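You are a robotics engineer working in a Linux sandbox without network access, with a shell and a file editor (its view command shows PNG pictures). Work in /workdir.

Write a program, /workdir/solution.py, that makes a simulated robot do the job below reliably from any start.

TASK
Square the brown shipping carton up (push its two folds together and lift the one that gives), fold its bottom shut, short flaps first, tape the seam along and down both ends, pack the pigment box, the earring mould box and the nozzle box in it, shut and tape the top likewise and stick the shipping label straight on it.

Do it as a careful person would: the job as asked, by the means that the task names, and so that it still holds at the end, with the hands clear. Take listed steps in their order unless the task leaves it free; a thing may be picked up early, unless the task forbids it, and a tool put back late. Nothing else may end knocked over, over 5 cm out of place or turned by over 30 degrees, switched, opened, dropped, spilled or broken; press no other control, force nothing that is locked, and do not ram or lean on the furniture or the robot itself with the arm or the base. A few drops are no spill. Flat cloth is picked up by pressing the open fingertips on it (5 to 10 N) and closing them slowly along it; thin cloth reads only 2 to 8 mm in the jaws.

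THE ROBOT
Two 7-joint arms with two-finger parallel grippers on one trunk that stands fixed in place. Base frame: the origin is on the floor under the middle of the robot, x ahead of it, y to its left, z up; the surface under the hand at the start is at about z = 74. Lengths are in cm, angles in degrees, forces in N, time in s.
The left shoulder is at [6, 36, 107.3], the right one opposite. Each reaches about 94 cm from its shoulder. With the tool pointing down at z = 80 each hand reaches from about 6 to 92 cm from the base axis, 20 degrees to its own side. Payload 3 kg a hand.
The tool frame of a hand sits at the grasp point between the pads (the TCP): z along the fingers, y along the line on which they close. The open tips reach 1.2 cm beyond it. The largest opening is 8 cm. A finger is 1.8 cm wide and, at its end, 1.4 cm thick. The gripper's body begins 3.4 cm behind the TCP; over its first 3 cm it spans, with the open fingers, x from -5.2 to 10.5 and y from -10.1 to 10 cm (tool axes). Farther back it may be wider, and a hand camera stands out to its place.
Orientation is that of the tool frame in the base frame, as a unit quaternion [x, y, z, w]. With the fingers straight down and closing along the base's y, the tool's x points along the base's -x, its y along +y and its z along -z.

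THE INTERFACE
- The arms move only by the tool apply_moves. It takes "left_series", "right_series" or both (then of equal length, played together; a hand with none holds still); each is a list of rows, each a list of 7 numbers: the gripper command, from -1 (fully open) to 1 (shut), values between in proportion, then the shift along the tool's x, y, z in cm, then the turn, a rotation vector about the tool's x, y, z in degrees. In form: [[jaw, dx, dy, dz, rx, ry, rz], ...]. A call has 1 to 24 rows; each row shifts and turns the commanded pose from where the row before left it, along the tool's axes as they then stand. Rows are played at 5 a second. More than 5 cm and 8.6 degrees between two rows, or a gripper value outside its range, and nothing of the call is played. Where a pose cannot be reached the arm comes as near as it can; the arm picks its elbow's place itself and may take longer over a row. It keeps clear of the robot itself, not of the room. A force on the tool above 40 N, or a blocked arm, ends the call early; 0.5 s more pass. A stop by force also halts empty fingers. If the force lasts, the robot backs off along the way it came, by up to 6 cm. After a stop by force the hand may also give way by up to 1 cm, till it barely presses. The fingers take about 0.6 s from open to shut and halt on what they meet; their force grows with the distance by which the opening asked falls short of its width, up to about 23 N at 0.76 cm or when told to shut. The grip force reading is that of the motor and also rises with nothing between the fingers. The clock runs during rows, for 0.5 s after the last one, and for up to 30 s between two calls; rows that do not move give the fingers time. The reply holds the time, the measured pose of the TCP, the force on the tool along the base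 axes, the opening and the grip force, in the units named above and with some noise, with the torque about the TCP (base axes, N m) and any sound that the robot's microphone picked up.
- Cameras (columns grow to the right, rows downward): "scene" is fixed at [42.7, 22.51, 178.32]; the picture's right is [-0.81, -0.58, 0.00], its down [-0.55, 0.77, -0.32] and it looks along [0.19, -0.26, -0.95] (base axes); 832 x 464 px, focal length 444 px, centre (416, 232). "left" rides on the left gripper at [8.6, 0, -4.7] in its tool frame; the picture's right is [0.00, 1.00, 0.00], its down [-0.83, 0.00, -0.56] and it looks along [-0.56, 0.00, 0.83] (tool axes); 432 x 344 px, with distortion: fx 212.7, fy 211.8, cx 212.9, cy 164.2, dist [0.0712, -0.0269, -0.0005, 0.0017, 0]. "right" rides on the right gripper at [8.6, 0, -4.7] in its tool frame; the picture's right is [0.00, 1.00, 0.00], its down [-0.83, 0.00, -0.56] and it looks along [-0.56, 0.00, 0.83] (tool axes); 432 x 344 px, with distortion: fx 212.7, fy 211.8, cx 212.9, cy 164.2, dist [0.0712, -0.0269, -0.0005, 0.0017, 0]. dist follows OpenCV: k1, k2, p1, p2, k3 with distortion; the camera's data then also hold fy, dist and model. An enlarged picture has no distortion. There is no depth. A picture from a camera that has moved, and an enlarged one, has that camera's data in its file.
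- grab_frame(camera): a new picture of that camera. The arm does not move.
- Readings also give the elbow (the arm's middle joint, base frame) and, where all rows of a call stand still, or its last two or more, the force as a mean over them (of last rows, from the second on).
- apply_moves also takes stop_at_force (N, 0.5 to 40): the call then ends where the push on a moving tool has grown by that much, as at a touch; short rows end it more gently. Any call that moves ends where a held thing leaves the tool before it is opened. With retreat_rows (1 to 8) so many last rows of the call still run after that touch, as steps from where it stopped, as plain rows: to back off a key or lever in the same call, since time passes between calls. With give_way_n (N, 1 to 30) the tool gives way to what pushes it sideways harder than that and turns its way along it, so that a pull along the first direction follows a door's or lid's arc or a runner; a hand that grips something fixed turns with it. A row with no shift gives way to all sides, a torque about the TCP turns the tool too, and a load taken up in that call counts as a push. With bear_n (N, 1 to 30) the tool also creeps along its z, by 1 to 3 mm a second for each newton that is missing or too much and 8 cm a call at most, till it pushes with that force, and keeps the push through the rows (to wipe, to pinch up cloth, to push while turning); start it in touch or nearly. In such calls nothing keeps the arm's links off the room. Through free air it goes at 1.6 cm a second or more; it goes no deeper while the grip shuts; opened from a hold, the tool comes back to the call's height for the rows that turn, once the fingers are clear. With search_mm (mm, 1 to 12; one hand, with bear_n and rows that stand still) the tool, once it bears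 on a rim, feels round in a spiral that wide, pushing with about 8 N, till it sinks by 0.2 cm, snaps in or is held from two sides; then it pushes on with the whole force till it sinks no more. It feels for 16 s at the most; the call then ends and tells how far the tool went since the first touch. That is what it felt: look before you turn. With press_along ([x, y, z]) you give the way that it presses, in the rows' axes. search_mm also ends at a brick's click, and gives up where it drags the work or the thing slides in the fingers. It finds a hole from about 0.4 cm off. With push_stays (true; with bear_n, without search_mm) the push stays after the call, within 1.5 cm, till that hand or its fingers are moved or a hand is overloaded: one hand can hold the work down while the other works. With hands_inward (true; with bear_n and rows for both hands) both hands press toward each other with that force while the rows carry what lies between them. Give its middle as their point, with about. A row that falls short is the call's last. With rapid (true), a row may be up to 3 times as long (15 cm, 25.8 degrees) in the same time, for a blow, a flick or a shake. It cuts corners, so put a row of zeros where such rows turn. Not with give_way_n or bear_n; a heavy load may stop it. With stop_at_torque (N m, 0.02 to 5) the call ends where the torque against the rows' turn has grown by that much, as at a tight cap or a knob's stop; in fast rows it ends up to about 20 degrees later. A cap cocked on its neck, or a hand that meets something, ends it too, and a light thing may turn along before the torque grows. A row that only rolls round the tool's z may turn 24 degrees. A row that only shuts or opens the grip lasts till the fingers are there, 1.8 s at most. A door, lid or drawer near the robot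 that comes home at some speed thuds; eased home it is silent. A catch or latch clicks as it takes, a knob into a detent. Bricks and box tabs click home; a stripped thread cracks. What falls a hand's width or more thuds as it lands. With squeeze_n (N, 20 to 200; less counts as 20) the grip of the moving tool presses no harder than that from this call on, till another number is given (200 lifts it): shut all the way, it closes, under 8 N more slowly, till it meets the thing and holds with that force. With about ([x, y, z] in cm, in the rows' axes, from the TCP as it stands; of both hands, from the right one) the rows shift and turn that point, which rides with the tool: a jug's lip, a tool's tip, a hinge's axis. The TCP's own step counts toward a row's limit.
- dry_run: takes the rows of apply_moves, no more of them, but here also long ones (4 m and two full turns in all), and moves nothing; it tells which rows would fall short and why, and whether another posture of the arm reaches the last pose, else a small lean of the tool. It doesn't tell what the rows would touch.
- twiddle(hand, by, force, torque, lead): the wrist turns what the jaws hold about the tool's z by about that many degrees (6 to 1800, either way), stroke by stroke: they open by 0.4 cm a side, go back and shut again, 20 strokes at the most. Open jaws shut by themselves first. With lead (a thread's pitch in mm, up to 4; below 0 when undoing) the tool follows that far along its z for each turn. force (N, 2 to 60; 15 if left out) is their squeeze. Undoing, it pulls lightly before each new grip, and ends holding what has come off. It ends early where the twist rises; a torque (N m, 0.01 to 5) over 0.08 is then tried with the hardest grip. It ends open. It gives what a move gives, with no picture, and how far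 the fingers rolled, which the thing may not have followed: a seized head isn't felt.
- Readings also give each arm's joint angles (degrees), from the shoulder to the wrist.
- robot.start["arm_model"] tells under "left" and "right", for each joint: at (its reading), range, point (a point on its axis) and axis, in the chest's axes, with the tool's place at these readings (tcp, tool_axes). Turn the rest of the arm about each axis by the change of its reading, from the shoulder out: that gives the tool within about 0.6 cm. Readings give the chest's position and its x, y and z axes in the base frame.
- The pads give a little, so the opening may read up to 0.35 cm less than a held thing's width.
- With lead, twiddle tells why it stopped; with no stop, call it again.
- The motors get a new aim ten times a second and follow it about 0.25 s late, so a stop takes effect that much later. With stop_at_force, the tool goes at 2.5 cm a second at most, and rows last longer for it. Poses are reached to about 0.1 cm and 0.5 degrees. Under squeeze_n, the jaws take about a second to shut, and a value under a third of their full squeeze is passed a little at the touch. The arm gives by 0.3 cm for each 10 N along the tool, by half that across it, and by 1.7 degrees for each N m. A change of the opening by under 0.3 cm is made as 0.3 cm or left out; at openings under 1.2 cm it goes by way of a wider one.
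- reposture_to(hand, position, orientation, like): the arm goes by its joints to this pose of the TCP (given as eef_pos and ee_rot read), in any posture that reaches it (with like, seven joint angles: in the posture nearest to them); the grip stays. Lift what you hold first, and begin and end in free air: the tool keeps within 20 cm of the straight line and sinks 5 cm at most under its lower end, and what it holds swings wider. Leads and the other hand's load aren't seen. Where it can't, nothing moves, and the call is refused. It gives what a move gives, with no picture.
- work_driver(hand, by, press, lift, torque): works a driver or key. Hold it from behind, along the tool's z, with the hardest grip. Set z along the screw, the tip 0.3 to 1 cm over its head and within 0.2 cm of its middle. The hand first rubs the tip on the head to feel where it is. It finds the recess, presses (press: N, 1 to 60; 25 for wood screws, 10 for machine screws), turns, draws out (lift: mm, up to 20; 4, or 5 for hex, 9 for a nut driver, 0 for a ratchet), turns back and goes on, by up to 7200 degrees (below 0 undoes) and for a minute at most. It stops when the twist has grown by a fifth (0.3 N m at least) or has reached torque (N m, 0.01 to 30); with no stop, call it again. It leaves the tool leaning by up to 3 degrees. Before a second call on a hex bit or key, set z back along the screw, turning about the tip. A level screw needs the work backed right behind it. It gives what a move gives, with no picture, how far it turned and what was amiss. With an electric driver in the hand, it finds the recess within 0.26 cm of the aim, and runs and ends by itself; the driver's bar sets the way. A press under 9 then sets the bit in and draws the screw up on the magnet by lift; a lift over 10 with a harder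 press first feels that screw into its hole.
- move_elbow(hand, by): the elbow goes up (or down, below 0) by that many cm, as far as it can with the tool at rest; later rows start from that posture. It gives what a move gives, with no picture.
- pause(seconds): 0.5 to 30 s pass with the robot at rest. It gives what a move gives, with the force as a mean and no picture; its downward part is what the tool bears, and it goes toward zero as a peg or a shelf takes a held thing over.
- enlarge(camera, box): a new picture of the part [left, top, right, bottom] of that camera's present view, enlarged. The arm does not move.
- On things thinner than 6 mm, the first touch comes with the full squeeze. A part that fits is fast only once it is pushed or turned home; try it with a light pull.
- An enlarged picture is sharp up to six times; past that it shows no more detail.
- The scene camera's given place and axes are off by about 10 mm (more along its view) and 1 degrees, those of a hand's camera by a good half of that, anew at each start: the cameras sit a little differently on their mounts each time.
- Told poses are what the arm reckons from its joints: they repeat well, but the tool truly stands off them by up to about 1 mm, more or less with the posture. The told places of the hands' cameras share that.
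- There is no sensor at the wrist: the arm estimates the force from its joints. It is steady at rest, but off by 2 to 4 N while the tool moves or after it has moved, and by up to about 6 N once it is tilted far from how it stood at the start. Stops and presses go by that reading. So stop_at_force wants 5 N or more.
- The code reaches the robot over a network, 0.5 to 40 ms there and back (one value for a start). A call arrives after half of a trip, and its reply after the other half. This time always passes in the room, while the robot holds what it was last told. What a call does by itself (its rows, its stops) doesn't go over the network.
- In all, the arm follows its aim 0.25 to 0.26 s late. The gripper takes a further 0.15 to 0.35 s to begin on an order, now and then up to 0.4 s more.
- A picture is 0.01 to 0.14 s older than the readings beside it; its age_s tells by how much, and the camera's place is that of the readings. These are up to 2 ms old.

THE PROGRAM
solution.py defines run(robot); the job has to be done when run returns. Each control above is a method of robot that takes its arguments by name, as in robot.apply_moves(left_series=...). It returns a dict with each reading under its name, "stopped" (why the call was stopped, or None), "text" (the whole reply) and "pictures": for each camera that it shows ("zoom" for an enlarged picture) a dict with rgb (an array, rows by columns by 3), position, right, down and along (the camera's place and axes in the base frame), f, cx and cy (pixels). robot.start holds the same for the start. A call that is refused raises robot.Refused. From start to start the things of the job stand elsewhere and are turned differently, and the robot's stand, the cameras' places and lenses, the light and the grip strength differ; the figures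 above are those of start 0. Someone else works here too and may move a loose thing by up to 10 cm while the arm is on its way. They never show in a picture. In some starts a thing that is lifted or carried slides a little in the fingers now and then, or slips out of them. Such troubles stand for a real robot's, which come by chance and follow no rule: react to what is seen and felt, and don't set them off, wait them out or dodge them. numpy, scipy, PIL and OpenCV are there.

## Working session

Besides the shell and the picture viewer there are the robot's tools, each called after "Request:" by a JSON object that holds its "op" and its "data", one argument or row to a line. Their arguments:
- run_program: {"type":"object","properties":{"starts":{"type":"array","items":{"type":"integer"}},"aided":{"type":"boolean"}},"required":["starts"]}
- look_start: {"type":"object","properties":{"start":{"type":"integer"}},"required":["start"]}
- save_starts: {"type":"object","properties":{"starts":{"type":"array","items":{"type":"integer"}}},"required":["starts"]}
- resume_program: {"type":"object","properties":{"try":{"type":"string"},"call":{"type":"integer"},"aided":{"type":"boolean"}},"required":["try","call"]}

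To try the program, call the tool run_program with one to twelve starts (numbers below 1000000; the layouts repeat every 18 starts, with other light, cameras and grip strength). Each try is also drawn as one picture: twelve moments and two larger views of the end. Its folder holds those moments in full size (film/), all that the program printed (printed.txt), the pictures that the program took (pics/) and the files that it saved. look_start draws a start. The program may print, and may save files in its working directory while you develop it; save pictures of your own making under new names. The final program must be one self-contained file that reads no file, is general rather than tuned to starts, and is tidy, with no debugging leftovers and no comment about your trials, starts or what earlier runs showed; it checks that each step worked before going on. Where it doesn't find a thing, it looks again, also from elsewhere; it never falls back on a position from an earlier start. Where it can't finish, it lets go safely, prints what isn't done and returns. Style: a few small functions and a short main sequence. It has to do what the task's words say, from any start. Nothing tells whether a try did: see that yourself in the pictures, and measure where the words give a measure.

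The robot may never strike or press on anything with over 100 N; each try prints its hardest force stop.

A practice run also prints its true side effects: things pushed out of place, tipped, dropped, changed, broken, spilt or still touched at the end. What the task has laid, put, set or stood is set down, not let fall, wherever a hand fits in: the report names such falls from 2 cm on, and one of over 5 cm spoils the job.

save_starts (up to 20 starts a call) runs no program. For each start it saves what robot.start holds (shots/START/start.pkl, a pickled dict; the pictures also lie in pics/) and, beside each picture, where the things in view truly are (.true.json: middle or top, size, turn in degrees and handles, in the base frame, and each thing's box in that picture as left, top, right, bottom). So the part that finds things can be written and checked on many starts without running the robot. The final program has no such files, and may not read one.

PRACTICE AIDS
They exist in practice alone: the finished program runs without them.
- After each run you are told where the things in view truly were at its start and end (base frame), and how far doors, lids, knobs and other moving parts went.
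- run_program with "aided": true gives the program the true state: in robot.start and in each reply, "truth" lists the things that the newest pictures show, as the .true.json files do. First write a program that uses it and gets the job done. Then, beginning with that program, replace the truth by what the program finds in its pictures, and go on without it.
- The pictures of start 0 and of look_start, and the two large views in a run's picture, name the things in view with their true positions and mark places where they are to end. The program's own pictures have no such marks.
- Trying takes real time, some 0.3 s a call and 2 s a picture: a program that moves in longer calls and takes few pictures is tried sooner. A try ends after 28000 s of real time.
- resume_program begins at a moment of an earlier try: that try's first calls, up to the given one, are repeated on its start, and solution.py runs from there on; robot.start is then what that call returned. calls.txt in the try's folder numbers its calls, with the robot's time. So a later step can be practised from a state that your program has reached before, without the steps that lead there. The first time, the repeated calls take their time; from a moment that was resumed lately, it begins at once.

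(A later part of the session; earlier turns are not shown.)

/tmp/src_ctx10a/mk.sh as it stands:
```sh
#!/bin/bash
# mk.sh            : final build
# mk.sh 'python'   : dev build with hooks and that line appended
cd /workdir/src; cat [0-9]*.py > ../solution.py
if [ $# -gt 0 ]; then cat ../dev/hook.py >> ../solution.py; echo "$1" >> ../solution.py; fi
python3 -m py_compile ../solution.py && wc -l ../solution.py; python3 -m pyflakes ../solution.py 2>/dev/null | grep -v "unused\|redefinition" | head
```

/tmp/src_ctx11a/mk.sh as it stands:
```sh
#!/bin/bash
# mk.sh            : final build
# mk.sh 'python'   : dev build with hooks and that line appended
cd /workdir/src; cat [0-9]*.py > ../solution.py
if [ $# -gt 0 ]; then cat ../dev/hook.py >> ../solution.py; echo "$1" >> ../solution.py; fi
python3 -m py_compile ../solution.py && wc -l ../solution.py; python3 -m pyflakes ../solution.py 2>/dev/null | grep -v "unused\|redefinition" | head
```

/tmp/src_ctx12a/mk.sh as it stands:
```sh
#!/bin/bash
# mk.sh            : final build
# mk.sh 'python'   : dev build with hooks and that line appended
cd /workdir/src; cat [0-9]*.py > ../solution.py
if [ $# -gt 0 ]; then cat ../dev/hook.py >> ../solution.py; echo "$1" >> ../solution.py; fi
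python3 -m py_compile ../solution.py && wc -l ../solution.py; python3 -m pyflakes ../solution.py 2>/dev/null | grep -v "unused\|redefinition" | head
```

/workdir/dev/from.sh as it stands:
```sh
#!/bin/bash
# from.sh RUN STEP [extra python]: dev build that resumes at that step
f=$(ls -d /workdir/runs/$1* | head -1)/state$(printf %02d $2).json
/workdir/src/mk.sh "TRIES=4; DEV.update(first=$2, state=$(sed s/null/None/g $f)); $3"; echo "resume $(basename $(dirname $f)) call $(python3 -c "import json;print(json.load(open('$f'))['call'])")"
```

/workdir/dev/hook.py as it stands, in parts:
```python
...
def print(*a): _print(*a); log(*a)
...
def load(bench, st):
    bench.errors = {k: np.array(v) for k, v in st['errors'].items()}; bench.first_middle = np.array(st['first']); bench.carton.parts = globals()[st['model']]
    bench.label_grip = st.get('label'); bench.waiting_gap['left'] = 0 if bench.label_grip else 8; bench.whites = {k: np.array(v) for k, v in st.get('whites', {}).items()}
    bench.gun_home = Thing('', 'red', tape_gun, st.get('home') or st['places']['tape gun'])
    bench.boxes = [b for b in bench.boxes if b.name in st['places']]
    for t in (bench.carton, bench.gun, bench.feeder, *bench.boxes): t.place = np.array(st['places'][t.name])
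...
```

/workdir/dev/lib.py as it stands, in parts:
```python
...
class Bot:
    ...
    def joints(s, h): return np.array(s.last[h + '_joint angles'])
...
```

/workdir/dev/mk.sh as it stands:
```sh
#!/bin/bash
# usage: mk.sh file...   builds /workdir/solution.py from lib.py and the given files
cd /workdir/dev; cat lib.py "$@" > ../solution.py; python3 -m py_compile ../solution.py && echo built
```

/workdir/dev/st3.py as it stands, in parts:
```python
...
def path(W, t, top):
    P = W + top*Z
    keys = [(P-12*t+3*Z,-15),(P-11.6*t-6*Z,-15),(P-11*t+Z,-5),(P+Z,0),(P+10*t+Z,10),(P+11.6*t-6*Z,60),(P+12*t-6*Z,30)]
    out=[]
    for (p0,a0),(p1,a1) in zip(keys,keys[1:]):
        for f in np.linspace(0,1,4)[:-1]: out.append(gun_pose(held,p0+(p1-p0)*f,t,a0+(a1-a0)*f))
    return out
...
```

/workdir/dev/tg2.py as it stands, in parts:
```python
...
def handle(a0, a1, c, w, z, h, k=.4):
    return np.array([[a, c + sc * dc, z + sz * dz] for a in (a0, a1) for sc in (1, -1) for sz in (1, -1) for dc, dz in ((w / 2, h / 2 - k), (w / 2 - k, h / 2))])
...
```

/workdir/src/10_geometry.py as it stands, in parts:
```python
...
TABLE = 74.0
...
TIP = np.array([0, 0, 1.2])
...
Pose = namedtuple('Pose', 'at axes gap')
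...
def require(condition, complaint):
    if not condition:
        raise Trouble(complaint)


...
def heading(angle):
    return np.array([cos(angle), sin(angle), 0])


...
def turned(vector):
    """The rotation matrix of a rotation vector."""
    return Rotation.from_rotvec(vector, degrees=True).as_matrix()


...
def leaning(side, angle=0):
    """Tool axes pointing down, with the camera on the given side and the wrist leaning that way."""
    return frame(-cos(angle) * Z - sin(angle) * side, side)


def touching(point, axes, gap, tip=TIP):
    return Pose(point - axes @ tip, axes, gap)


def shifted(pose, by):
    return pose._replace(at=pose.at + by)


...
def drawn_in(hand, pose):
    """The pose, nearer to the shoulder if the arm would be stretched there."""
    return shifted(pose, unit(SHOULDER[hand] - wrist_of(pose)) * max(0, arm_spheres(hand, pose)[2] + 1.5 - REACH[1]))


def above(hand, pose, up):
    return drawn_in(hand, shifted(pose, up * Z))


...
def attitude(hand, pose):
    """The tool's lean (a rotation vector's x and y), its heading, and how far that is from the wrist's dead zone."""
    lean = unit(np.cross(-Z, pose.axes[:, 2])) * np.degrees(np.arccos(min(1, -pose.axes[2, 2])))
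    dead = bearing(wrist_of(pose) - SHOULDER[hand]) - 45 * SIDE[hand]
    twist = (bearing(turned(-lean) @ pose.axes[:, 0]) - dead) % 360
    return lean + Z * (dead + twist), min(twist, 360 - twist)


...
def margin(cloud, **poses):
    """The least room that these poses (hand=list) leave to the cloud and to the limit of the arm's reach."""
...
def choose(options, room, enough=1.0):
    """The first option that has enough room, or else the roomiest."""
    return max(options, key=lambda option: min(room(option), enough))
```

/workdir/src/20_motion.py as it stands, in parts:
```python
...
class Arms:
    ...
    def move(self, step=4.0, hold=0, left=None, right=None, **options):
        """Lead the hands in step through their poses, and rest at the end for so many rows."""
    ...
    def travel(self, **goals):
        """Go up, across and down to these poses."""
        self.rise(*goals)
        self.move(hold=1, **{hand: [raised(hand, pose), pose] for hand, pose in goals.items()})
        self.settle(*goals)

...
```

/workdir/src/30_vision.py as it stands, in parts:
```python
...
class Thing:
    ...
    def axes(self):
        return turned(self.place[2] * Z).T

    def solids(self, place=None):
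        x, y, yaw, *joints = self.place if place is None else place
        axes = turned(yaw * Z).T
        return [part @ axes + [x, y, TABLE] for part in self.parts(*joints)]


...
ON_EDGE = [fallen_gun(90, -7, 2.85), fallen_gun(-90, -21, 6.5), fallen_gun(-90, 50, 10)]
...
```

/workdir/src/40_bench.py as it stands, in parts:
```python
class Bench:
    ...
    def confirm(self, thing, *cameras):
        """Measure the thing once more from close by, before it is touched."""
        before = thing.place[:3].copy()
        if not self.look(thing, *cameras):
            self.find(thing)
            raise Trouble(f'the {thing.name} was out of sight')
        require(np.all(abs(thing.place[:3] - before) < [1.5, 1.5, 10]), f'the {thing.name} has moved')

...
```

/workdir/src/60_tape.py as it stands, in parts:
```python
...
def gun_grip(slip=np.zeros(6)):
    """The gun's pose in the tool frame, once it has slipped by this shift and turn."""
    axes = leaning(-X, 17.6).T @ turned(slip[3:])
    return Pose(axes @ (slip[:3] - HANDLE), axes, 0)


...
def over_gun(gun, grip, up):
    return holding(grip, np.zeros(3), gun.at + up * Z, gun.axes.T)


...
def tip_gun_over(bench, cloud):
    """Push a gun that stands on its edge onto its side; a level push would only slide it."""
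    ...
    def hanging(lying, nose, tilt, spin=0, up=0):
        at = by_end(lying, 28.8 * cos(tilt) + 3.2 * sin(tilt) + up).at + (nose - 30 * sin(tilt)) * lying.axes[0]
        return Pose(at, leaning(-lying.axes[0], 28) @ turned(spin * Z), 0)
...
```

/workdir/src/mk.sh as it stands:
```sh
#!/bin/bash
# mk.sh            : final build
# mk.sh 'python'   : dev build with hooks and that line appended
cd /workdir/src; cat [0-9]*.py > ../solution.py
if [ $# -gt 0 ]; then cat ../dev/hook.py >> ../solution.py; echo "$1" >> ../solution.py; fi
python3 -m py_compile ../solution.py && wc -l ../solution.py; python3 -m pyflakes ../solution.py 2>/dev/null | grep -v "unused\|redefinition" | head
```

```bash
cd /workdir && python3 dev/sum.py 106 | cut -c1-260 | head -70
```

```text
##### 106_start11
== 23 see it sit straight call 558 t 936
FINISHED 569
carton 0:[57,-12,-97] 1:[56,-23,-97] 2:[54,-24,90] 3:[59,-16,19] 7:[59,-16,14] 8:[59,-16,22] 12:[53,-13,22] 15:[59,-16,18] 19:[60,-17,22]
##### 106_start14
== 12 pack the pigment box call 278 t 462
   . 287 reach_for:1236 r[-2 -1  9]
Trying to pack the pigment box: the pigment box is not in the fingers
== 13 pack the earring mould box call 325 t 540
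   . 337 travel:277  heard: thud stopped in row 4 (right hand): the held thing left the tool
Trying to pack the earring mould box: a move was stopped: stopped in row 4 (right hand): the held thing left the tool
== 23 see it sit straight call 597 t 1012
FINISHED 607
carton 0:[65,-20,-108] 1:[61,-27,-107] 2:[59,-24,90] 3:[58,-18,18] 7:[58,-18,13] 8:[58,-18,22] 14:[58,-33,15] 15:[58,-18,18] 18:[58,-18,14] 19:[58,-18,22]
##### 106_start15
== 0 find the things call 0 t 0
  L1 tape gu q0.95 [65 20 -5] err
== 13 pack the earring mould box call 316 t 521
  L41 earring q0.36 [ 70 -24 -64] err [ 0.   -0.23  1.38]
  L45 carton q0.73 [ 50 -10  22  89 -44  55 -50   0] err [-2.54 -0.87 -0.17] BTF=-53 FTF=-53
== 14 pack the nozzle box call 360 t 588
   . 371 rise:272  heard: thud stopped in row 5 (left hand): the held thing left the tool
Trying to pack the nozzle box: a move was stopped: stopped in row 5 (left hand): the held thing left the tool
   . 372 put_down:1404  stopped in row 19 (left hand): the force on the tool changed by as much as was asked
   . 394 rise:272  stopped in row 5 (left hand): the held thing left the tool
Trying to pack the nozzle box: a move was stopped: stopped in row 5 (left hand): the held thing left the tool
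  L53 nozzle  q0.88 [ 76   5 -41] err [ 0.39 -0.17  4.  ]
== 23 see it sit straight call 611 t 1031
FINISHED 622
carton 0:[54,-1,-113] 1:[49,-14,-113] 2:[54,-12,90] 3:[54,-12,18] 7:[54,-12,11] 8:[54,-12,31] 10:[55,-13,20] 13:[52,-9,22] 15:[58,-16,17] 19:[58,-16,23]
##### 106_start16
== 8 tape the bottom call 162 t 264
   . 226 lay_gun_down:1085  heard: thud stopped in row 21 (right hand): the held thing left the tool
== 9 put the tape gun back call 233 t 385
   . 240 turn_gun_up:1042  stopped in row 3 (right hand): the force on the tool passed its limit at 40 N 
Trying to put the tape gun back: a move was stopped: stopped in row 3 (right hand): the force on the tool passed its limit at 40 N 
   . 257 turn_gun_up:1042  stopped in row 3 (right hand): the force on the tool passed its limit at 58 N 
Trying to put the tape gun back: a move was stopped: stopped in row 3 (right hand): the force on the tool passed its limit at 58 N 
   . 274 turn_gun_up:1042  stopped in row 5 (right hand): the force on the tool passed its limit at 56 N 
Trying to put the tape gun back: a move was stopped: stopped in row 5 (right hand): the force on the tool passed its limit at 56 N 
   . 291 turn_gun_up:1042  stopped in row 3 (right hand): the force on the tool passed its limit at 46 N 
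Trying to put the tape gun back: a move was stopped: stopped in row 3 (right hand): the force on the tool passed its limit at 46 N 
FAILED put the tape gun back
carton 0:[60,-19,-97] 1:[59,-32,-96] 2:[56,-25,90] 3:[56,-17,18] 7:[56,-17,11] 8:[57,-17,26]
##### 106_start9
== 13 pack the earring mould box call 320 t 529
   . 329 reach_for:1235 l[-5  0  0]
   . 330 reach_for:1236 l[-5  0  0]
== 19 tape the top call 446 t 743
Trying to tape the top: the roller is caught on the rim
== 23 see it sit straight call 610 t 1052
FINISHED 621
carton 0:[58,-15,-102] 1:[55,-27,-102] 2:[53,-18,90] 3:[58,-16,18] 7:[57,-17,12] 8:[58,-17,24] 12:[53,-17,26] 15:[59,-16,18] 18:[59,-17,14] 19:[59,-17,21]
```

```bash
cd /workdir && for r in 106_start16 104_start11 106_start11 106_start14 106_start9; do echo "## $r"; grep -B1 -A0 "lay_gun_down" runs/$r/joints.txt | awk -F'|' '{split($1,a," "); print a[1], a[2], "|", $2}' | head -14; done; sed -n 220,233p runs/106_start16/calls.txt | cut -c1-200
```

```text
## 106_start16
221 lay_tape:1160 |  -121 74 107 161 9 61 55 
222 lay_gun_down:1083 |  -120 77 117 156 14 64 64 
--  | 
225 reposture:283 |  -120 77 117 156 14 64 64 
226 lay_gun_down:1085 |  4 49 36 99 -65 37 77 
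## 104_start11
241 lay_tape:1152 |  -119 63 109 157 20 61 46 
242 lay_gun_down:1075 |  -120 66 119 152 23 66 55 
--  | 
245 reposture:283 |  -120 66 119 152 23 66 55 
246 lay_gun_down:1077 |  -97 -58 138 94 45 30 13 
247 lay_gun_down:1078 |  -98 -60 139 93 46 28 12 
--  | 
571 lay_tape:1152 |  -114 54 100 158 24 57 32 
572 lay_gun_down:1075 |  -120 58 113 156 26 62 43 
--  | 
575 reposture:283 |  -120 58 112 156 26 62 43 
576 lay_gun_down:1077 |  -90 -45 127 98 36 41 16 
## 106_start11
222 lay_tape:1160 |  -119 59 110 156 23 62 43 
223 lay_gun_down:1083 |  -121 63 120 152 26 66 53 
--  | 
226 reposture:283 |  -121 63 120 152 26 66 53 
227 lay_gun_down:1085 |  -99 -57 140 94 41 29 16 
228 lay_gun_down:1086 |  -100 -59 141 93 42 27 15 
--  | 
507 lay_tape:1160 |  -114 57 99 158 20 57 36 
508 lay_gun_down:1083 |  -119 60 111 155 23 62 45 
--  | 
511 reposture:283 |  -119 60 111 155 23 62 45 
512 lay_gun_down:1085 |  -96 -59 136 94 47 30 12 
513 lay_gun_down:1086 |  -96 -61 137 93 48 29 12 
## 106_start14
223 lay_tape:1160 |  -120 71 105 155 9 66 53 
224 lay_gun_down:1083 |  -119 73 115 150 15 70 61 
--  | 
227 reposture:283 |  -119 73 115 150 15 70 61 
228 lay_gun_down:1085 |  1 55 37 94 -66 36 65 
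229 lay_gun_down:1086 |  3 57 36 92 -67 35 66 
--  | 
547 lay_tape:1160 |  -117 68 95 159 5 59 46 
548 lay_gun_down:1083 |  -120 71 108 156 11 64 55 
--  | 
551 reposture:283 |  -120 71 108 156 11 64 55 
552 lay_gun_down:1085 |  2 55 37 93 -66 36 65 
553 lay_gun_down:1086 |  3 57 36 92 -67 35 66 
## 106_start9
221 lay_tape:1160 |  -118 67 106 155 13 66 49 
222 lay_gun_down:1083 |  -119 70 116 150 17 70 58 
--  | 
225 reposture:283 |  -119 70 116 150 17 70 58 
226 lay_gun_down:1085 |  16 56 34 88 -62 42 82 
227 lay_gun_down:1086 |  17 58 32 86 -63 41 83 
--  | 
496 lay_tape:1147 |  -118 63 86 165 12 50 8 
497 lay_gun_down:1083 |  -126 68 101 166 16 55 19 
--  | 
500 reposture:283 |  -126 68 101 166 16 55 19 
501 lay_gun_down:1085 |  -98 -61 136 90 42 33 24 
502 lay_gun_down:1086 |  -99 -63 137 89 43 32 24 
--  | 
220 360.9 s apply_moves
221 363.0 s apply_moves
222 364.3 s apply_moves
223 365.7 s apply_moves
224 370.0 s apply_moves
225 371.3 s reposture_to
226 376.0 s apply_moves
227 377.9 s apply_moves
228 381.5 s apply_moves
229 382.5 s reposture_to
230 384.8 s reposture_to
231 384.8 s grab_frame
232 384.8 s grab_frame
233 384.9 s grab_frame
```

```bash
cd /workdir && grep -H "left the tool" runs/*/log.txt | grep "   \. " | sed 's/runs.//; s/.log.txt//; s/: the held thing left the tool//' | cut -c1-150
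```

```text
069_start4:   . 167 rise:230  heard: thud stopped in row 8 (right hand); the commanded pose is now the measured one
070_start4:   . 167 rise:230  stopped in row 5 (right hand); the commanded pose is now the measured one
070_start4:   . 277 put_gun_back:919  heard: thud stopped in row 21 (right hand); the commanded pose is now the measured one
071_start4:   . 258 travel:235  heard: thud stopped in row 6 (right hand); the commanded pose is now the measured one
072_start4:   . 565 tape_seam:947  heard: thud stopped in row 9 (right hand); the commanded pose is now the measured one
084_start10:   . 198 lay_gun_down:966  heard: thud stopped in row 22 (right hand); the commanded pose is now the measured one
086_start10:   . 516 lay_gun_down:985  heard: thud stopped in row 17 (right hand); the commanded pose is now the measured one
091_start17:   . 626 rise:265  stopped in row 5 (right hand); the commanded pose is now the measured one
101_start10:   . 200 rise:268  stopped in row 4 (right hand); the commanded pose is now the measured one
101_start10:   . 355 rise:268  stopped in row 5 (right hand); the commanded pose is now the measured one
101_start3:   . 346 rise:268  stopped in row 4 (right hand); the commanded pose is now the measured one
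104_start11:   . 186 tape_seam:1162  heard: thud stopped in row 7 (right hand); the commanded pose is now the measured one
104_start11:   . 576 lay_gun_down:1077  heard: thud stopped in row 19 (right hand); the commanded pose is now the measured one
104_start8:   . 373 rise:272  stopped in row 4 (right hand); the commanded pose is now the measured one
104_start8:   . 489 rise:272  heard: thud stopped in row 8 (right hand); the commanded pose is now the measured one
104_start8:   . 521 turn_gun_up:1039  stopped in row 8 (right hand); the commanded pose is now the measured one
106_start14:   . 337 travel:277  heard: thud stopped in row 4 (right hand); the commanded pose is now the measured one
106_start15:   . 371 rise:272  heard: thud stopped in row 5 (left hand); the commanded pose is now the measured one
106_start15:   . 394 rise:272  stopped in row 5 (left hand); the commanded pose is now the measured one
106_start16:   . 226 lay_gun_down:1085  heard: thud stopped in row 21 (right hand); the commanded pose is now the measured one
```

```bash
cd /workdir && cp -r src src_bak15 && python3 - <<'E'
import sys; sys.path.insert(0,'dev'); from ed import sub
sub('60', '''def off_home(bench):''', '''def by_end(gun, height, spin=0):
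    """The fingers round the end of the handle."""
    end = gun.solids()[0][:8].mean(0) * (X + Y) + 2.3 * gun.axes[0]
    return Pose(end + (TABLE + height) * Z, leaning(-gun.axes[0]) @ turned(spin * Z), 0)


def room_at(gun, cloud, shift=0):
    """The room for the hand that takes the gun as it lies, or that far from there."""
    pose = over_gun(gun, gun_grip(), 0) if gun.parts is tape_gun else by_end(gun, 3.9)
    return margin(cloud, right=[shifted(pose, shift + up * Z) for up in (0, 5, 10)])


def off_home(bench):''')
sub('60', '''def turn_gun_up(bench, cloud):
    """Lift the gun by the end of its handle, spin it the right side up and lay it down nose first."""
    arms, gun = bench.arms, bench.gun

    def by_end(lying, height, spin=0):
        end = lying.solids()[0][:8].mean(0) * (X + Y) + 2.3 * lying.axes[0]
        return Pose(end + (TABLE + height) * Z, leaning(-lying.axes[0]) @ turned(spin * Z), 0)

''', '''def draw_gun_clear(bench, cloud):
    """Put the fingertips on the tape roll and slide the gun to where the hand has room, homeward if it can be."""
    arms, gun = bench.arms, bench.gun

    def on_roll(side, up):
        middle = np.array([3.7, 0.88 if gun.parts is tape_gun else -2.65, 5.5 + up])
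        return touching(gun.at + middle @ gun.axes, leaning(heading(side), 20), 2.5, TIP + 0.9 * X)

    def room(pull):
        swept = np.vstack([solid + part * pull for solid in gun.solids() for part in (0.5, 1)])
        return min(room_at(gun, cloud, pull), cloud.query(swept)[0].min() - 1)
    pulls = [length * heading(angle) for length in (5, 8, 11) for angle in range(0, 360, 20)]
    pull = choose(sorted(pulls, key=lambda pull: np.linalg.norm(gun.at + pull - bench.gun_home.at)), room)
    side = choose(range(0, 360, 15), lambda side: min(margin(cloud, right=[on_roll(side, up) for up in (0, 5, 10)]),
                                                      (attitude('right', on_roll(side, 0))[1] - 25) / 5), 4)
    arms.travel(right=above('right', on_roll(side, 0), 14))
    bench.confirm(gun, 'right')
    arms.move(2, right=on_roll(side, 1))
    arms.move(0.6, right=[on_roll(side, -0.45), *(shifted(on_roll(side, up), pull) for up in (-0.45, 2))])


def turn_gun_up(bench, cloud):
    """Lift the gun by the end of its handle, spin it the right side up and lay it down nose first."""
    arms, gun = bench.arms, bench.gun

''')
sub('60', '''    spin = 180 * (gun.parts is not tape_gun)
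    arms.move(1.5, right=[drawn_in('right', pose) for pose in (hanging(gun, 10, 0, 0, 7), hanging(goal, nose, 0, spin, 7))])
    arms.move(1.5, 1, right=[*(hanging(goal, nose, tilt, spin) for tilt in (0, 20, 35, 50, 65)), by_end(goal, 3.8, spin)])
''', '''    arms.move(1.5, right=[drawn_in('right', pose) for pose in (hanging(gun, 10, 0, 0, 7), hanging(goal, nose, 0, 180, 7))])
    arms.move(1.5, 1, right=[*(hanging(goal, nose, tilt, 180) for tilt in (0, 20, 35, 50, 65)), by_end(goal, 3.8, 180)])
''')
sub('60', '''        here, at_home = (margin(cloud, right=[over_gun(lying, gun_grip(), 0)]) for lying in (gun, bench.gun_home))
        if (gun.colour, gun.parts) in ON_EDGE:
            tip_gun_over(bench, cloud)
        elif gun.parts is not tape_gun or here < min(at_home, 0) - 0.5:
            turn_gun_up(bench, cloud)
''', '''        if (gun.colour, gun.parts) in ON_EDGE:
            tip_gun_over(bench, cloud)
        elif room_at(gun, cloud) < min(room_at(bench.gun_home, cloud), 0) - 0.5:
            draw_gun_clear(bench, cloud)
        elif gun.parts is not tape_gun:
            turn_gun_up(bench, cloud)
''')
E
dev/from.sh 106_start16 9; grep -A8 "== 9" runs/106_start16/log.txt | cut -c1-200; python3 -c "
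import json; s=json.load(open('runs/106_start16/state09.json')); print(s['home'], s['places'])"
```

```text
1590 ../solution.py
resume 106_start16 call 233
== 9 put the tape gun back call 233 t 385
  L30 tape gu q1.00 [68  1  3] err [ 0.05 -0.08  0.31] 
  L31 tape gu q0.96 [68  1  3] err [ 0.13 -0.01 -0.09] 
   . 240 turn_gun_up:1042  stopped in row 3 (right hand): the force on the tool passed its limit at 40 N (the readings are from after the stop); the commanded pose is now the measured one
Trying to put the tape gun back: a move was stopped: stopped in row 3 (right hand): the force on the tool passed its limit at 40 N (the readings are from after the stop); the commanded pose is now the
  L32 carton q0.91 [ 56 -17  24  89  82  89  85  85] err [ 0.07 -0.1   0.62] 
  L33 tape gu q1.00 [68  1  3] err [ 0.05 -0.1   0.23] 
  L34 tape gu q0.93 [68  1  3] err [ 0.09 -0.01 -0.08] 
   . 257 turn_gun_up:1042  stopped in row 3 (right hand): the force on the tool passed its limit at 58 N (the readings are from after the stop); the commanded pose is now the measured one
[65.44803967730718, 7.074616760966737, 3.4366957888249368] {'carton': [56.17, -16.97, 23.66, 89.53, 81.85, 89.0, 87.15, 85.28], 'tape gun': [65.45, 7.07, 3.44], 'label feeder': [72.91, 29.5, 38.39], 'pigment box': [82.24, -12.11, -18.77], 'earring mould box': [79.95, -43.49, 2.22], 'nozzle box': [77.85, -31.41, 69.44]}
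```

```bash
cd /workdir && grep -n "draw_gun_clear" src/60_tape.py && dev/from.sh 106_start16 9
```

```text
56:def draw_gun_clear(bench, cloud):
104:            draw_gun_clear(bench, cloud)
1590 ../solution.py
resume 106_start16 call 233
```

Request:
{"op": "resume_program", "data": {
  "try": "106_start16",
  "call": 233,
  "aided": true
}}

```text
start 16: the program ran to its end; ended at 1025 s after 369 calls; force stops 0; side effects: pigment box was let fall 2 cm into its place; earring mould box was let fall 4 cm into its place; picture: runs/107_start16/film.png
truly, at the start (base frame, cm): brown shipping carton middle [59.6, -19.7, 74.2], turned -96.0 degrees; pigment box middle [82.0, -11.9, 75.7], turned -19.0 degrees; brown shipping carton inside top [55.2, -19.2, 81.3], turned -96.0 degrees; earring mould box middle [79.8, -43.4, 75.5], turned -178.0 degrees; nozzle box middle [77.7, -31.3, 75.4], turned 72.0 degrees; shipping label middle [69.6, 27.0, 81.5], turned -52.0 degrees; brown shipping carton back bottom flap middle [49.6, -32.7, 75.1], turned to 0.0 degrees (shut 90.0, open 0.0); brown shipping carton back wall middle [58.1, -33.6, 75.1], turned to 178.0 degrees (shut 90.0, open 0.0); red tape gun middle [65.5, 7.1, 76.9], turned 3.0 degrees; brown shipping carton back top flap middle [66.7, -34.5, 75.1], turned to 0.0 degrees (shut 90.0, open 0.0); label feeder middle [72.4, 29.2, 77.7], turned -52.0 degrees; brown shipping carton front bottom flap middle [51.1, -18.8, 74.2], turned to 0.0 degrees (shut 90.0, open 0.0); brown shipping carton left bottom flap middle [51.8, -15.8, 74.8], turned to 0.0 degrees (shut 90.0, open 0.0); brown shipping carton left wall middle [60.0, -16.7, 74.8], turned to 2.0 degrees (shut 90.0, open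 0.0); brown shipping carton front top flap middle [68.2, -20.6, 74.2], turned to 0.0 degrees (shut 90.0, open 0.0); brown shipping carton left top flap middle [68.2, -17.6, 74.8], turned to 0.0 degrees (shut 90.0, open 0.0)
truly, at the end (base frame, cm): brown shipping carton middle [53.6, -12.5, 79.2], turned 18.0 degrees; shipping label middle [51.9, -16.7, 84.5], turned -72.0 degrees; brown shipping carton left top flap middle [49.6, -21.3, 83.9], turned to 89.9 degrees (shut 90.0, open 0.0); brown shipping carton left wall middle [46.2, -22.4, 79.2], turned to 89.8 degrees (shut 90.0, open 0.0)
truly, parts that move: brown shipping carton back bottom flap turns from 90 (shut) to 0 (open) degrees: 0 at the start, -95.3 to 90.8 on the way, 90 at the end; brown shipping carton back wall turns from 90 (shut) to 0 (open) degrees: 178 at the start, 45 to 178 on the way, 90.2 at the end; brown shipping carton back top flap turns from 90 (shut) to 0 (open) degrees: 0 at the start, -96.4 to 91 on the way, 90.2 at the end; brown shipping carton front bottom flap turns from 90 (shut) to 0 (open) degrees: 0 at the start, -96 to 90.4 on the way, 90 at the end; brown shipping carton left bottom flap turns from 90 (shut) to 0 (open) degrees: 0 at the start, 0 to 110.8 on the way, 89.7 at the end; brown shipping carton left wall turns from 90 (shut) to 0 (open) degrees: 2 at the start, 2 to 135 on the way, 89.8 at the end; brown shipping carton front top flap turns from 90 (shut) to 0 (open) degrees: 0 at the start, -94.4 to 90.3 on the way, 90.3 at the end; brown shipping carton left top flap turns from 90 (shut) to 0 (open) degrees: 0 at the start, -0.1 to 109.8 on the way, 89.9 at the end
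Trying to pack the earring mould box: a move was stopped: stopped in row 8 (right hand): the held thing left the tool; the commanded pose is now the measured one
FINISHED 598
```

```bash
cd /workdir && grep -B0 -A14 "== 9" runs/107_start16/log.txt | cut -c1-170; python3 dev/sum.py 107 | cut -c1-220; grep -A45 "== 19" runs/106_start9/log.txt | cut -c1-150
```

```text
== 9 put the tape gun back call 233 t 385
  L1 tape gu q1.00 [68  1  3] err  
  L2 tape gu q0.80 [68  1  4] err [-0.07 -0.11  1.02] 
  L3 tape gu q1.00 [64  8  3] err [-0.04 -0.1   0.07] 
== 10 turn it over call 245 t 410
  L4 carton q0.74 [ 56 -17  24  89  82  89  77  85] err [-0.05 -0.16 -0.12] 
   . 253 flip:813 l[-6  7  1] r[  4 -10   0]
   . 254 flip:814 l[-6  8  1] r[ 3 -8 -2]
   . 255 flip:814 l[-8  6 -1] r[ 4 -8  0]
   . 256 flip:816 l[-6  7 -1] r[ 4 -8  0]
   . 257 flip:817 l[-7  7  0] r[ 4 -8  1]
  L5 carton q0.96 [ 56 -17  24  89   2   1   0   1] err [ 0.01 -0.19  0.14] 
== 11 open the long top flaps out call 267 t 448
  L6 carton q0.86 [ 56 -17  24  90   2   0  -1   0] err [-0.   -0.1  -0.25] 
   . 273 spread_long_flaps:918 r[-3  2  5]
##### 107_start16
== 9 put the tape gun back call 233 t 385
  L1 tape gu q1.00 [68  1  3] err
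== 13 pack the earring mould box call 310 t 513
   . 322 rise:272  heard: thud stopped in row 8 (right hand): the held thing left the tool
Trying to pack the earring mould box: a move was stopped: stopped in row 8 (right hand): the held thing left the tool
   . 324 put_down:1433  stopped in row 4 (right hand): the force on the tool changed by as much as was asked
== 19 tape the top call 461 t 777
   . 524 travel:277  stopped in row 12 (left hand): the arm was blocked
== 23 see it sit straight call 588 t 1008
FINISHED 598
carton 10:[56,-17,24] 15:[56,-19,18] 19:[56,-19,25] 21:[56,-19,18]
== 19 tape the top call 446 t 743
  L57 carton q0.94 [ 59 -17  15  90  50  82  49  81] err [ 0.03  0.03 -0.43] BTF=50 FTF=49 LTF=87 RTF=87
   . 452 swivel:784 l[-2  4  1] r[ 0 -5  1]
  L58 carton q0.92 [ 59 -17  21  90  51  82  53  81] err [ 0.04 -0.04  0.32] BTF=49 FTF=49 LTF=87 RTF=87
  L59 tape gu q1.00 [64 15  0] err [ 0.12  0.1  -0.21] 
  L60 tape gu q0.96 [64 15  0] err [-0.04  0.1  -0.15] 
  L61 grip q0.70 roller [-17.53  -3.28   5.56] true [-17.48  -3.38   5.77]
     roller 480 [14.   -0.06  7.94] F [-0.8  1.8 -1.1] T0.34 g2.20
  L62 carton q0.90 [ 59 -17  21  91  50  83  46  81] err [ 0.09  0.09 -0.22] BTF=49 FTF=49 LTF=87 RTF=87
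     roller 483 [13.4  -0.07 -3.85] F [-0.3  0.3 -1.1] T0.28 g2.20
     roller 484 [13.39 -0.02 -3.78] F [-0.5 -0.5 -1. ] T0.21 g2.20
     roller 485 [13.4  -0.05 -3.78] F [-0.3 -0.1 -1.3] T0.18 g2.20
  L63 carton q0.90 [ 59 -17  20  91  86  90  87  90] err [ 0.07  0.06 -0.73] 
     roller 488 [11.44  0.07 -3.67] F [ 2.9  0.2 -0.9] T-0.46 g2.20 rip
     roller 489 [11.35  0.03 -0.82] F [ 3.7  1.4 -1.6] T-0.67 g2.20 rip
     roller 490 [ 6.25 -0.05  1.26] F [1.  1.1 9.6] T0.04 g2.20 rip, rip
     roller 491 [ 6.22 -0.04  1.26] F [ 0.9  1.  10.4] T0.03 g2.20
     roller 492 [ 6.17 -0.07  1.26] F [ 0.3  1.4 10.1] T-0.07 g2.20
     roller 493 [ 6.15 -0.05  1.26] F [0.5 1.  9.4] T-0.03 g2.20
   . 494 lay_tape:1146  heard: rip, rip, rip
     roller 494 [-9.56  0.05  1.26] F [-1.5  0.6  7.2] T-0.23 g2.20 rip, rip, rip
     roller 495 [-9.65  0.04  1.26] F [-0.2  1.4  3.8] T-0.16 g2.18
     roller 496 [-12.36   0.09  -1.16] F [ 0.2  1.  -1.1] T0.43 g2.20
   . 501 lay_gun_down:1085  heard: snap
Trying to tape the top: the roller is caught on the rim
  L64 carton q0.92 [ 59 -17  21  89  83  90  85  90] err [ 0.07 -0.03  0.28] 
  L65 tape gu q1.00 [64 15  0] err [0.1  0.09 0.31] 
  L66 tape gu q0.98 [63 15  0] err [-0.02  0.1   0.35] 
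  L67 grip q0.72 roller [-17.61  -3.28   5.59] true [-17.54  -3.3    5.61]
     roller 534 [13.99 -0.01  7.87] F [-0.6  0.3 -0.7] T0.18 g2.20
  L68 carton q0.96 [ 59 -17  21  91  86  90  84  90] err [ 0.08  0.08 -0.38] 
     roller 537 [13.44 -0.08 -3.92] F [-1.1  1.1 -1.8] T0.11 g2.20
     roller 538 [13.49 -0.06 -3.86] F [-0.3  1.2 -0.6] T0.16 g2.20
     roller 539 [13.48 -0.06 -3.85] F [-0.1  0.8 -0.6] T0.25 g2.20
  L69 carton q0.91 [ 59 -17  21  91  86  90  87  90] err [ 0.07  0.06 -0.46] 
     roller 542 [11.34 -0.03 -3.69] F [ 5.4  0.7 -1.8] T-0.79 g2.21 rip
     roller 543 [11.3  -0.04 -0.89] F [ 4.6  1.1 -1.8] T-0.73 g2.23 rip
     roller 544 [6.05 0.05 1.14] F [0.2 0.2 7.7] T0.06 g2.20 rip, rip
     roller 545 [6.04 0.08 1.14] F [0.1 0.3 8. ] T0.10 g2.20
     roller 546 [5.99 0.05 1.14] F [-0.5  1.3  7.7] T0.13 g2.20
     roller 547 [5.98 0.05 1.14] F [-0.3  1.1  7.2] T0.13 g2.20
   . 548 lay_tape:1146  heard: rip, rip, rip
     roller 548 [-9.52  0.1   1.15] F [-0.7  0.1 10.9] T-0.30 g2.20 rip, rip, rip
     roller 549 [-9.53  0.14  1.17] F [0.2 1.7 4.5] T-0.35 g2.18
     roller 550 [-12.37   0.1   -1.44] F [-1.4  0.7 -0.2] T0.36 g2.20
     roller 551 [-11.39   0.16  -1.72] F [-7.2 -0.1  1.4] T1.08 g2.21 rip
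```

```bash
cd /workdir && grep -h "roller [0-9]* \[-12\.[2-5]" runs/{08,09,10}*/log.txt | sed 's/\[/ /g; s/\]/ /g' | awk '{print $5}' | sort -n | awk '{printf "%s ", $1}'; echo; sed -n '/== 19/,/== 20/p' runs/107_start16/log.txt | tail -12 | cut -c1-170; awk '$1>=519 && $1<=530' runs/107_start16/joints.txt
```

```text
-1.77 -1.62 -1.59 -1.59 -1.57 -1.56 -1.56 -1.55 -1.55 -1.54 -1.52 -1.52 -1.52 -1.51 -1.51 -1.51 -1.51 -1.48 -1.48 -1.48 -1.47 -1.46 -1.46 -1.45 -1.44 -1.44 -1.44 -1.44 -1.43 -1.43 -1.43 -1.42 -1.42 -1.42 -1.41 -1.41 -1.41 -1.39 -1.39 -1.39 -1.38 -1.36 -1.36 -1.35 -1.34 -1.32 -1.32 -1.28 -1.16 
     roller 515 [-11.06   0.33  -1.85] F [-10.7   0.8  -1.7] T1.30 g2.26
     roller 516 [-10.9    0.39  -3.35] F [-9.5  0.8 -0.5] T1.28 g2.26
   . 517 lay_tape:1187  heard: rip, snap, rip
     roller 517 [-10.9    0.44  -4.88] F [-10.7   1.8  -1.4] T1.29 g2.26 rip, snap, rip
     roller 518 [-10.83   0.43  -4.88] F [-6.8  2.1 -5.3] T1.24 g2.27
     roller 519 [-10.75   0.45  -4.81] F [-5.4  3.  -4.5] T1.26 g2.27
   . 520 lay_tape:1187  heard: snap
     roller 520 [-10.82   0.42  -4.76] F [-6.9  0.5 -2. ] T1.17 g2.27 snap
     roller 521 [-15.94   0.26   0.13] F [-0.5  0.6 -5.1] T0.38 g2.21
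   . 524 travel:277  stopped in row 12 (left hand): the arm was blocked; the commanded pose is now the measured one
  L38 carton q0.99 [ 56 -19  26  90  82  89  83  89] err [-0.04 -0.09 -0.35] 
== 20 put the tape gun back call 535 t 910
519 lay_tape:1187 10 41 32 112 -41 6 6 | -114 72 79 157 -5 58 27 |
520 lay_tape:1187 10 41 32 112 -41 6 6 | -112 71 81 156 -2 58 31 |
521 lay_tape:1189 10 41 32 112 -41 6 6 | -120 69 94 157 3 66 45 |
522 lay_gun_down:1112 10 41 32 112 -41 6 6 | -123 72 107 155 9 71 53 |
523 rise:272 -13 25 63 112 -22 28 -6 | -123 72 106 155 9 71 53 |
524 travel:277 -115 52 134 153 -31 59 15 | -123 72 107 155 9 71 53 |
525 reposture:283 -31 -46 0 157 0 68 -31 | -123 72 107 155 9 71 53 |
526 lay_gun_down:1114 -31 -46 0 157 0 68 -31 | 5 51 35 98 -66 37 77 |
527 lay_gun_down:1115 -31 -46 0 157 0 68 -31 | 6 53 34 97 -68 35 78 |
528 grip:268 -31 -46 0 157 0 68 -31 | 6 53 34 97 -67 36 78 |
529 rise:272 -31 -46 0 157 0 68 -31 | -8 27 55 97 -40 57 58 |
530 travel:277 7 -12 25 124 16 57 -46 | -112 64 121 132 -41 83 -43 |
```

```bash
cd /workdir && grep -H "was blocked" runs/{08,09,10}*/log.txt | grep "   \. " | cut -c1-140; python3 - <<'E'
import glob,re,collections
# travel moves that end in a wrapped posture
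c=collections.Counter(); tot=collections.Counter()
for f in sorted(glob.glob('/workdir/runs/10[1-7]*/joints.txt')):
    L=[l.replace('|','').split() for l in open(f)]
    ctx=None
    for a,b in zip(L,L[1:]):
        n=a[1].split(':')[0]
        if n not in('rise','travel','reposture','grip'): ctx=n
        for h,o in (('L',2),('R',9)):
            ja=list(map(int,a[o:o+7])); jb=list(map(int,b[o:o+7]))
            if abs(jb[2])>100 and abs(ja[2])<=100 and b[1].split(':')[0] in('travel','rise'):
                c[(ctx,b[1].split(':')[0],h,abs(ja[2])//10*10)]+=1
for k,v in sorted(c.items(),key=str): print(k,v)
E
```

```text
runs/084_start1/log.txt:   . 250 travel:263  stopped in row 12 (left hand): the arm was blocked; the commanded pose is now the measured one
runs/084_start1/log.txt:   . 251 reposture:269  stopped (left hand): the arm was blocked; the commanded pose is now the measured one
runs/084_start1/log.txt:   . 252 lay_gun_down:966  heard: snap stopped in row 15 (left hand): the arm was blocked (hand on the other arm); t
runs/084_start1/log.txt:   . 253 <lambda>:1233  stopped in row 1 (left hand): the arm was blocked (hand on the other arm); the commanded pos
runs/084_start1/log.txt:   . 254 travel:263  heard: thud, thud stopped in row 2 (left hand): the arm was blocked (forearm on something outsi
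runs/084_start1/log.txt:   . 255 reposture:269  stopped (left hand): the arm was blocked (forearm on something outside); the commanded pose 
runs/084_start1/log.txt:   . 256 reposture:269  stopped (left hand): the arm was blocked (forearm on something outside); the commanded pose 
runs/084_start1/log.txt:   . 257 travel:263  stopped in row 2 (left hand): the arm was blocked (forearm on something outside); the commanded
runs/084_start1/log.txt:   . 259 travel:263  stopped in row 3 (left hand): the arm was blocked; the commanded pose is now the measured one
runs/084_start3/log.txt:   . 84 travel:263  stopped in row 2 (left hand): the arm was blocked (arm near the other arm); the commanded pose i
runs/084_start3/log.txt:   . 101 travel:263  stopped in row 2 (left hand): the arm was blocked (arm near the other arm); the commanded pose 
runs/085_start1/log.txt:   . 84 travel:263  right hand out of reach, approached as far as the arm can: row 8 (row 8: joint 2, 7 at its end (
runs/086_start1/log.txt:   . 261 travel:265 r[-2  0 -5] stopped in row 13 (left hand): the arm was blocked; the commanded pose is now the me
runs/101_start3/log.txt:   . 603 travel:273 r[ 2 -3 -8] stopped in row 13 (left hand): the arm was blocked; the commanded pose is now the me
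runs/107_start16/log.txt:   . 524 travel:277  stopped in row 12 (left hand): the arm was blocked; the commanded pose is now the measured one
('back_off', 'travel', 'R', 0) 1
('back_off', 'travel', 'R', 60) 1
('back_off', 'travel', 'R', 70) 1
('bring', 'travel', 'R', 70) 1
('lay_gun_down', 'travel', 'L', 0) 1
('lay_gun_down', 'travel', 'L', 60) 3
('lay_gun_down', 'travel', 'L', 70) 1
('lay_gun_down', 'travel', 'R', 40) 1
('lay_gun_down', 'travel', 'R', 50) 3
('stick_label', 'rise', 'L', 90) 1
('swivel', 'rise', 'L', 70) 1
('swivel', 'rise', 'L', 80) 1
('turn_gun_up', 'travel', 'R', 70) 1
```

```bash
cd /workdir && python3 - <<'E'
import sys; sys.path.insert(0,'dev'); from ed import sub
sub('20', "'_joint angles'][2]) > 80", "'_joint angles'][2]) > 50")
sub('60', "require(height < -1.2,", "require(height < -0.7,")
E
sed -n '/== 13/,/== 14/p' runs/106_start15/log.txt | cut -c1-170; for f in runs/10[1-7]*/log.txt; do awk -v f=$f '/^== /{s=$2} /carton q/ && s>=12 && s<=14 {print f, s, $0}' $f; done | sed 's/runs.//; s/.log.txt//' | awk '{q=substr($5,2)+0; if (q<0.85) print}' | cut -c1-150
```

```text
== 13 pack the earring mould box call 316 t 521
  inside earring scene 0.0
  L41 earring q0.36 [ 70 -24 -64] err [ 0.   -0.23  1.38] 
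  L42 carton q0.96 [ 55 -13  22  90 -47   1 -54   0] err [-0.04 -0.24 -0.75] BTF=-53 FTF=-53
  L43 carton q0.92 [ 52  -9  22  90 -53   3 -51   0] err [ 0.1   0.14 -0.25] BTF=-53 FTF=-53
  L44 earring q0.91 [ 70 -24 -66] err [-0.19  0.03 -0.96] 
  L45 carton q0.73 [ 50 -10  22  89 -44  55 -50   0] err [-2.54 -0.87 -0.17] BTF=-53 FTF=-53
   . 350 lower_into:1265 r[-2 -3 14]
  inside earring right 35.1
  L46 carton q0.94 [ 52 -10  21  90 -53   3 -51  -1] err [-0.    0.02 -0.76] BTF=-53 FTF=-53
== 14 pack the nozzle box call 360 t 588
101_start1 12   L43 carton q0.80 [ 39  -9   5  92 -47   1 -53   0] err [ 0.1  -0.16 -0.32] BTF=-54 FTF=-53
101_start1 13   L47 carton q0.79 [ 39  -9   5  89 -48  14 -52  -1] err [-0.19  0.01 -0.37] BTF=-54 FTF=-53
101_start1 14   L51 carton q0.84 [ 39  -9   5  91 -54   1 -51   7] err [ 0.   -0.11 -0.42] BTF=-54 FTF=-53
101_start10 12   L49 carton q0.75 [ 53 -31  13  92 -52   0 -55  -2] err [ 0.03 -0.01 -0.21] BTF=-53 FTF=-53
101_start10 14   L59 carton q0.84 [ 53 -46   0  90 -50   2 -55   8] err [0.07 0.01 0.  ] BTF=-53 FTF=-53
101_start17 12   L39 carton q0.79 [ 50 -13  17  91 -52   0 -46   0] err [-0.11  0.14 -0.13] BTF=-53 FTF=-53
101_start17 13   L43 carton q0.84 [ 50 -13  17  89 -45  17 -54   2] err [-0.04 -0.25  0.06] BTF=-53 FTF=-53
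101_start17 14   L47 carton q0.83 [ 50 -13  17  91 -46   1 -50   9] err [ 0.04  0.11 -0.08] BTF=-53 FTF=-53
101_start3 12   L35 carton q0.81 [ 62 -21  11  91 -48   1 -52  25] err [ 0.05 -0.08 -0.63] BTF=-53 FTF=-52
101_start3 13   L41 carton q0.82 [ 61 -46   2  90 -44  12 -52  24] err [-0.08 -0.09  0.02] BTF=-53 FTF=-53
101_start3 14   L48 carton q0.78 [ 61 -46   2  91 -52   1 -47  34] err [ 0.08 -0.03 -0.09] BTF=-53 FTF=-53
101_start6 12   L42 carton q0.82 [ 63 -41   6  91 -52   2 -52   0] err [ 0.06 -0.05 -0.8 ] BTF=-53 FTF=-53
101_start6 12   L45 carton q0.75 [ 63 -41   7  91 -50   2 -50  -1] err [-0.04  0.03 -0.32] BTF=-53 FTF=-53
101_start7 12   L39 carton q0.84 [ 53 -13  23  92 -53   0 -52   0] err [-0.09 -0.01 -0.4 ] BTF=-53 FTF=-53
104_start11 12   L42 carton q0.79 [ 53 -18  20  91 -51   1 -50   0] err [ 0.03  0.04 -0.39] BTF=-53 FTF=-53
104_start11 13   L46 carton q0.76 [ 53 -18  20  89 -46   0 -53   1] err [-0.13 -0.19 -0.17] BTF=-53 FTF=-53
104_start12 12   L39 carton q0.83 [ 54 -18  21  91 -53   1 -51   1] err [0.04 0.1  0.1 ] BTF=-53 FTF=-53
104_start12 13   L45 carton q0.77 [ 49 -18  21  89 -48   0 -51   2] err [-0.14 -0.08  0.02] BTF=-53 FTF=-53
104_start13 12   L41 carton q0.69 [ 54 -17  21  91 -56  -2 -51  -1] err [-0.22 -0.01 -1.34] BTF=-53 FTF=-53
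104_start13 13   L45 carton q0.63 [ 54 -17  21  88 -50   1 -48   0] err [-0.09  0.23 -0.04] BTF=-53 FTF=-53
104_start13 14   L51 carton q0.79 [ 54 -22  20  92 -52  -1 -51   1] err [ 0.03 -0.   -0.35] BTF=-53 FTF=-53
104_start6 12   L39 carton q0.68 [ 63 -41   7  90 -55   0 -51   1] err [-0.16  0.02 -0.09] BTF=-53 FTF=-53
104_start6 13   L43 carton q0.71 [ 63 -42   7  88 -46  -1 -53   1] err [-0.26 -0.15 -0.4 ] BTF=-53 FTF=-53
104_start6 14   L51 carton q0.80 [ 62 -53   0  90 -53   1 -49   1] err [-0.05  0.06 -0.3 ] BTF=-52 FTF=-52
104_start8 12   L39 carton q0.73 [ 57 -19  18  92 -48   1 -51   2] err [0.01 0.13 0.19] BTF=-53 FTF=-53
104_start8 13   L45 carton q0.69 [ 54 -20  19  91 -52  -1 -47   0] err [-0.2  -0.01  0.65] BTF=-53 FTF=-53
104_start8 14   L52 carton q0.84 [ 54 -19  18  92 -52   1 -50   0] err [0.05 0.24 0.41] BTF=-53 FTF=-53
104_start9 12   L39 carton q0.72 [ 53 -17  22  91 -54   2 -52   0] err [-0.07  0.04 -0.65] BTF=-53 FTF=-52
104_start9 13   L43 carton q0.74 [ 53 -17  22  89 -45   1 -52   0] err [-0.06 -0.03  0.22] BTF=-53 FTF=-52
104_start9 14   L47 carton q0.74 [ 53 -17  22  91 -54   1 -51   1] err [-0.04  0.04  0.3 ] BTF=-53 FTF=-52
106_start11 12   L39 carton q0.78 [ 53 -13  22  92 -52   1 -51   0] err [ 0.03  0.07 -0.32] BTF=-53 FTF=-53
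106_start11 13   L43 carton q0.75 [ 53 -13  22  89 -46   0 -53   3] err [-0.16 -0.21 -0.08] BTF=-53 FTF=-53
106_start14 12   L40 carton q0.77 [ 59 -19  22  92 -51   2 -52  -1] err [ 0.08  0.14 -0.07] BTF=-53 FTF=-53
106_start14 13   L47 carton q0.82 [ 59 -19  22  90 -46   0 -54   1] err [-0.06 -0.15 -0.22] BTF=-53 FTF=-53
106_start15 12   L39 carton q0.67 [ 55 -13  22  94 -44   1 -54   0] err [ 0.09 -0.2  -0.82] BTF=-53 FTF=-53
106_start15 13   L45 carton q0.73 [ 50 -10  22  89 -44  55 -50   0] err [-2.54 -0.87 -0.17] BTF=-53 FTF=-53
106_start15 14   L55 carton q0.80 [ 52 -10  21  92 -53  -6 -49  -1] err [-0.1  -0.08 -1.2 ] BTF=-53 FTF=-53
106_start9 12   L39 carton q0.71 [ 53 -17  26  91 -54   1 -52   1] err [-0.03  0.04 -0.26] BTF=-53 FTF=-52
106_start9 13   L43 carton q0.74 [ 53 -17  25  89 -47   1 -53   1] err [-0.24 -0.08 -0.75] BTF=-53 FTF=-52
106_start9 14   L47 carton q0.83 [ 53 -17  25  91 -54   1 -52   1] err [-0.06 -0.01 -0.7 ] BTF=-53 FTF=-52
107_start16 12   L10 carton q0.72 [ 56 -17  24  90 -55   1 -50   1] err [-0.16  0.05  0.1 ] BTF=-54 FTF=-53
107_start16 13   L17 carton q0.70 [ 56 -17  24  89 -49   0 -52   1] err [-0.15 -0.22 -0.18] BTF=-54 FTF=-53
107_start16 14   L21 carton q0.77 [ 56 -17  24  91 -55   1 -50   1] err [-0.14 -0.02 -0.11] BTF=-54 FTF=-53
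```

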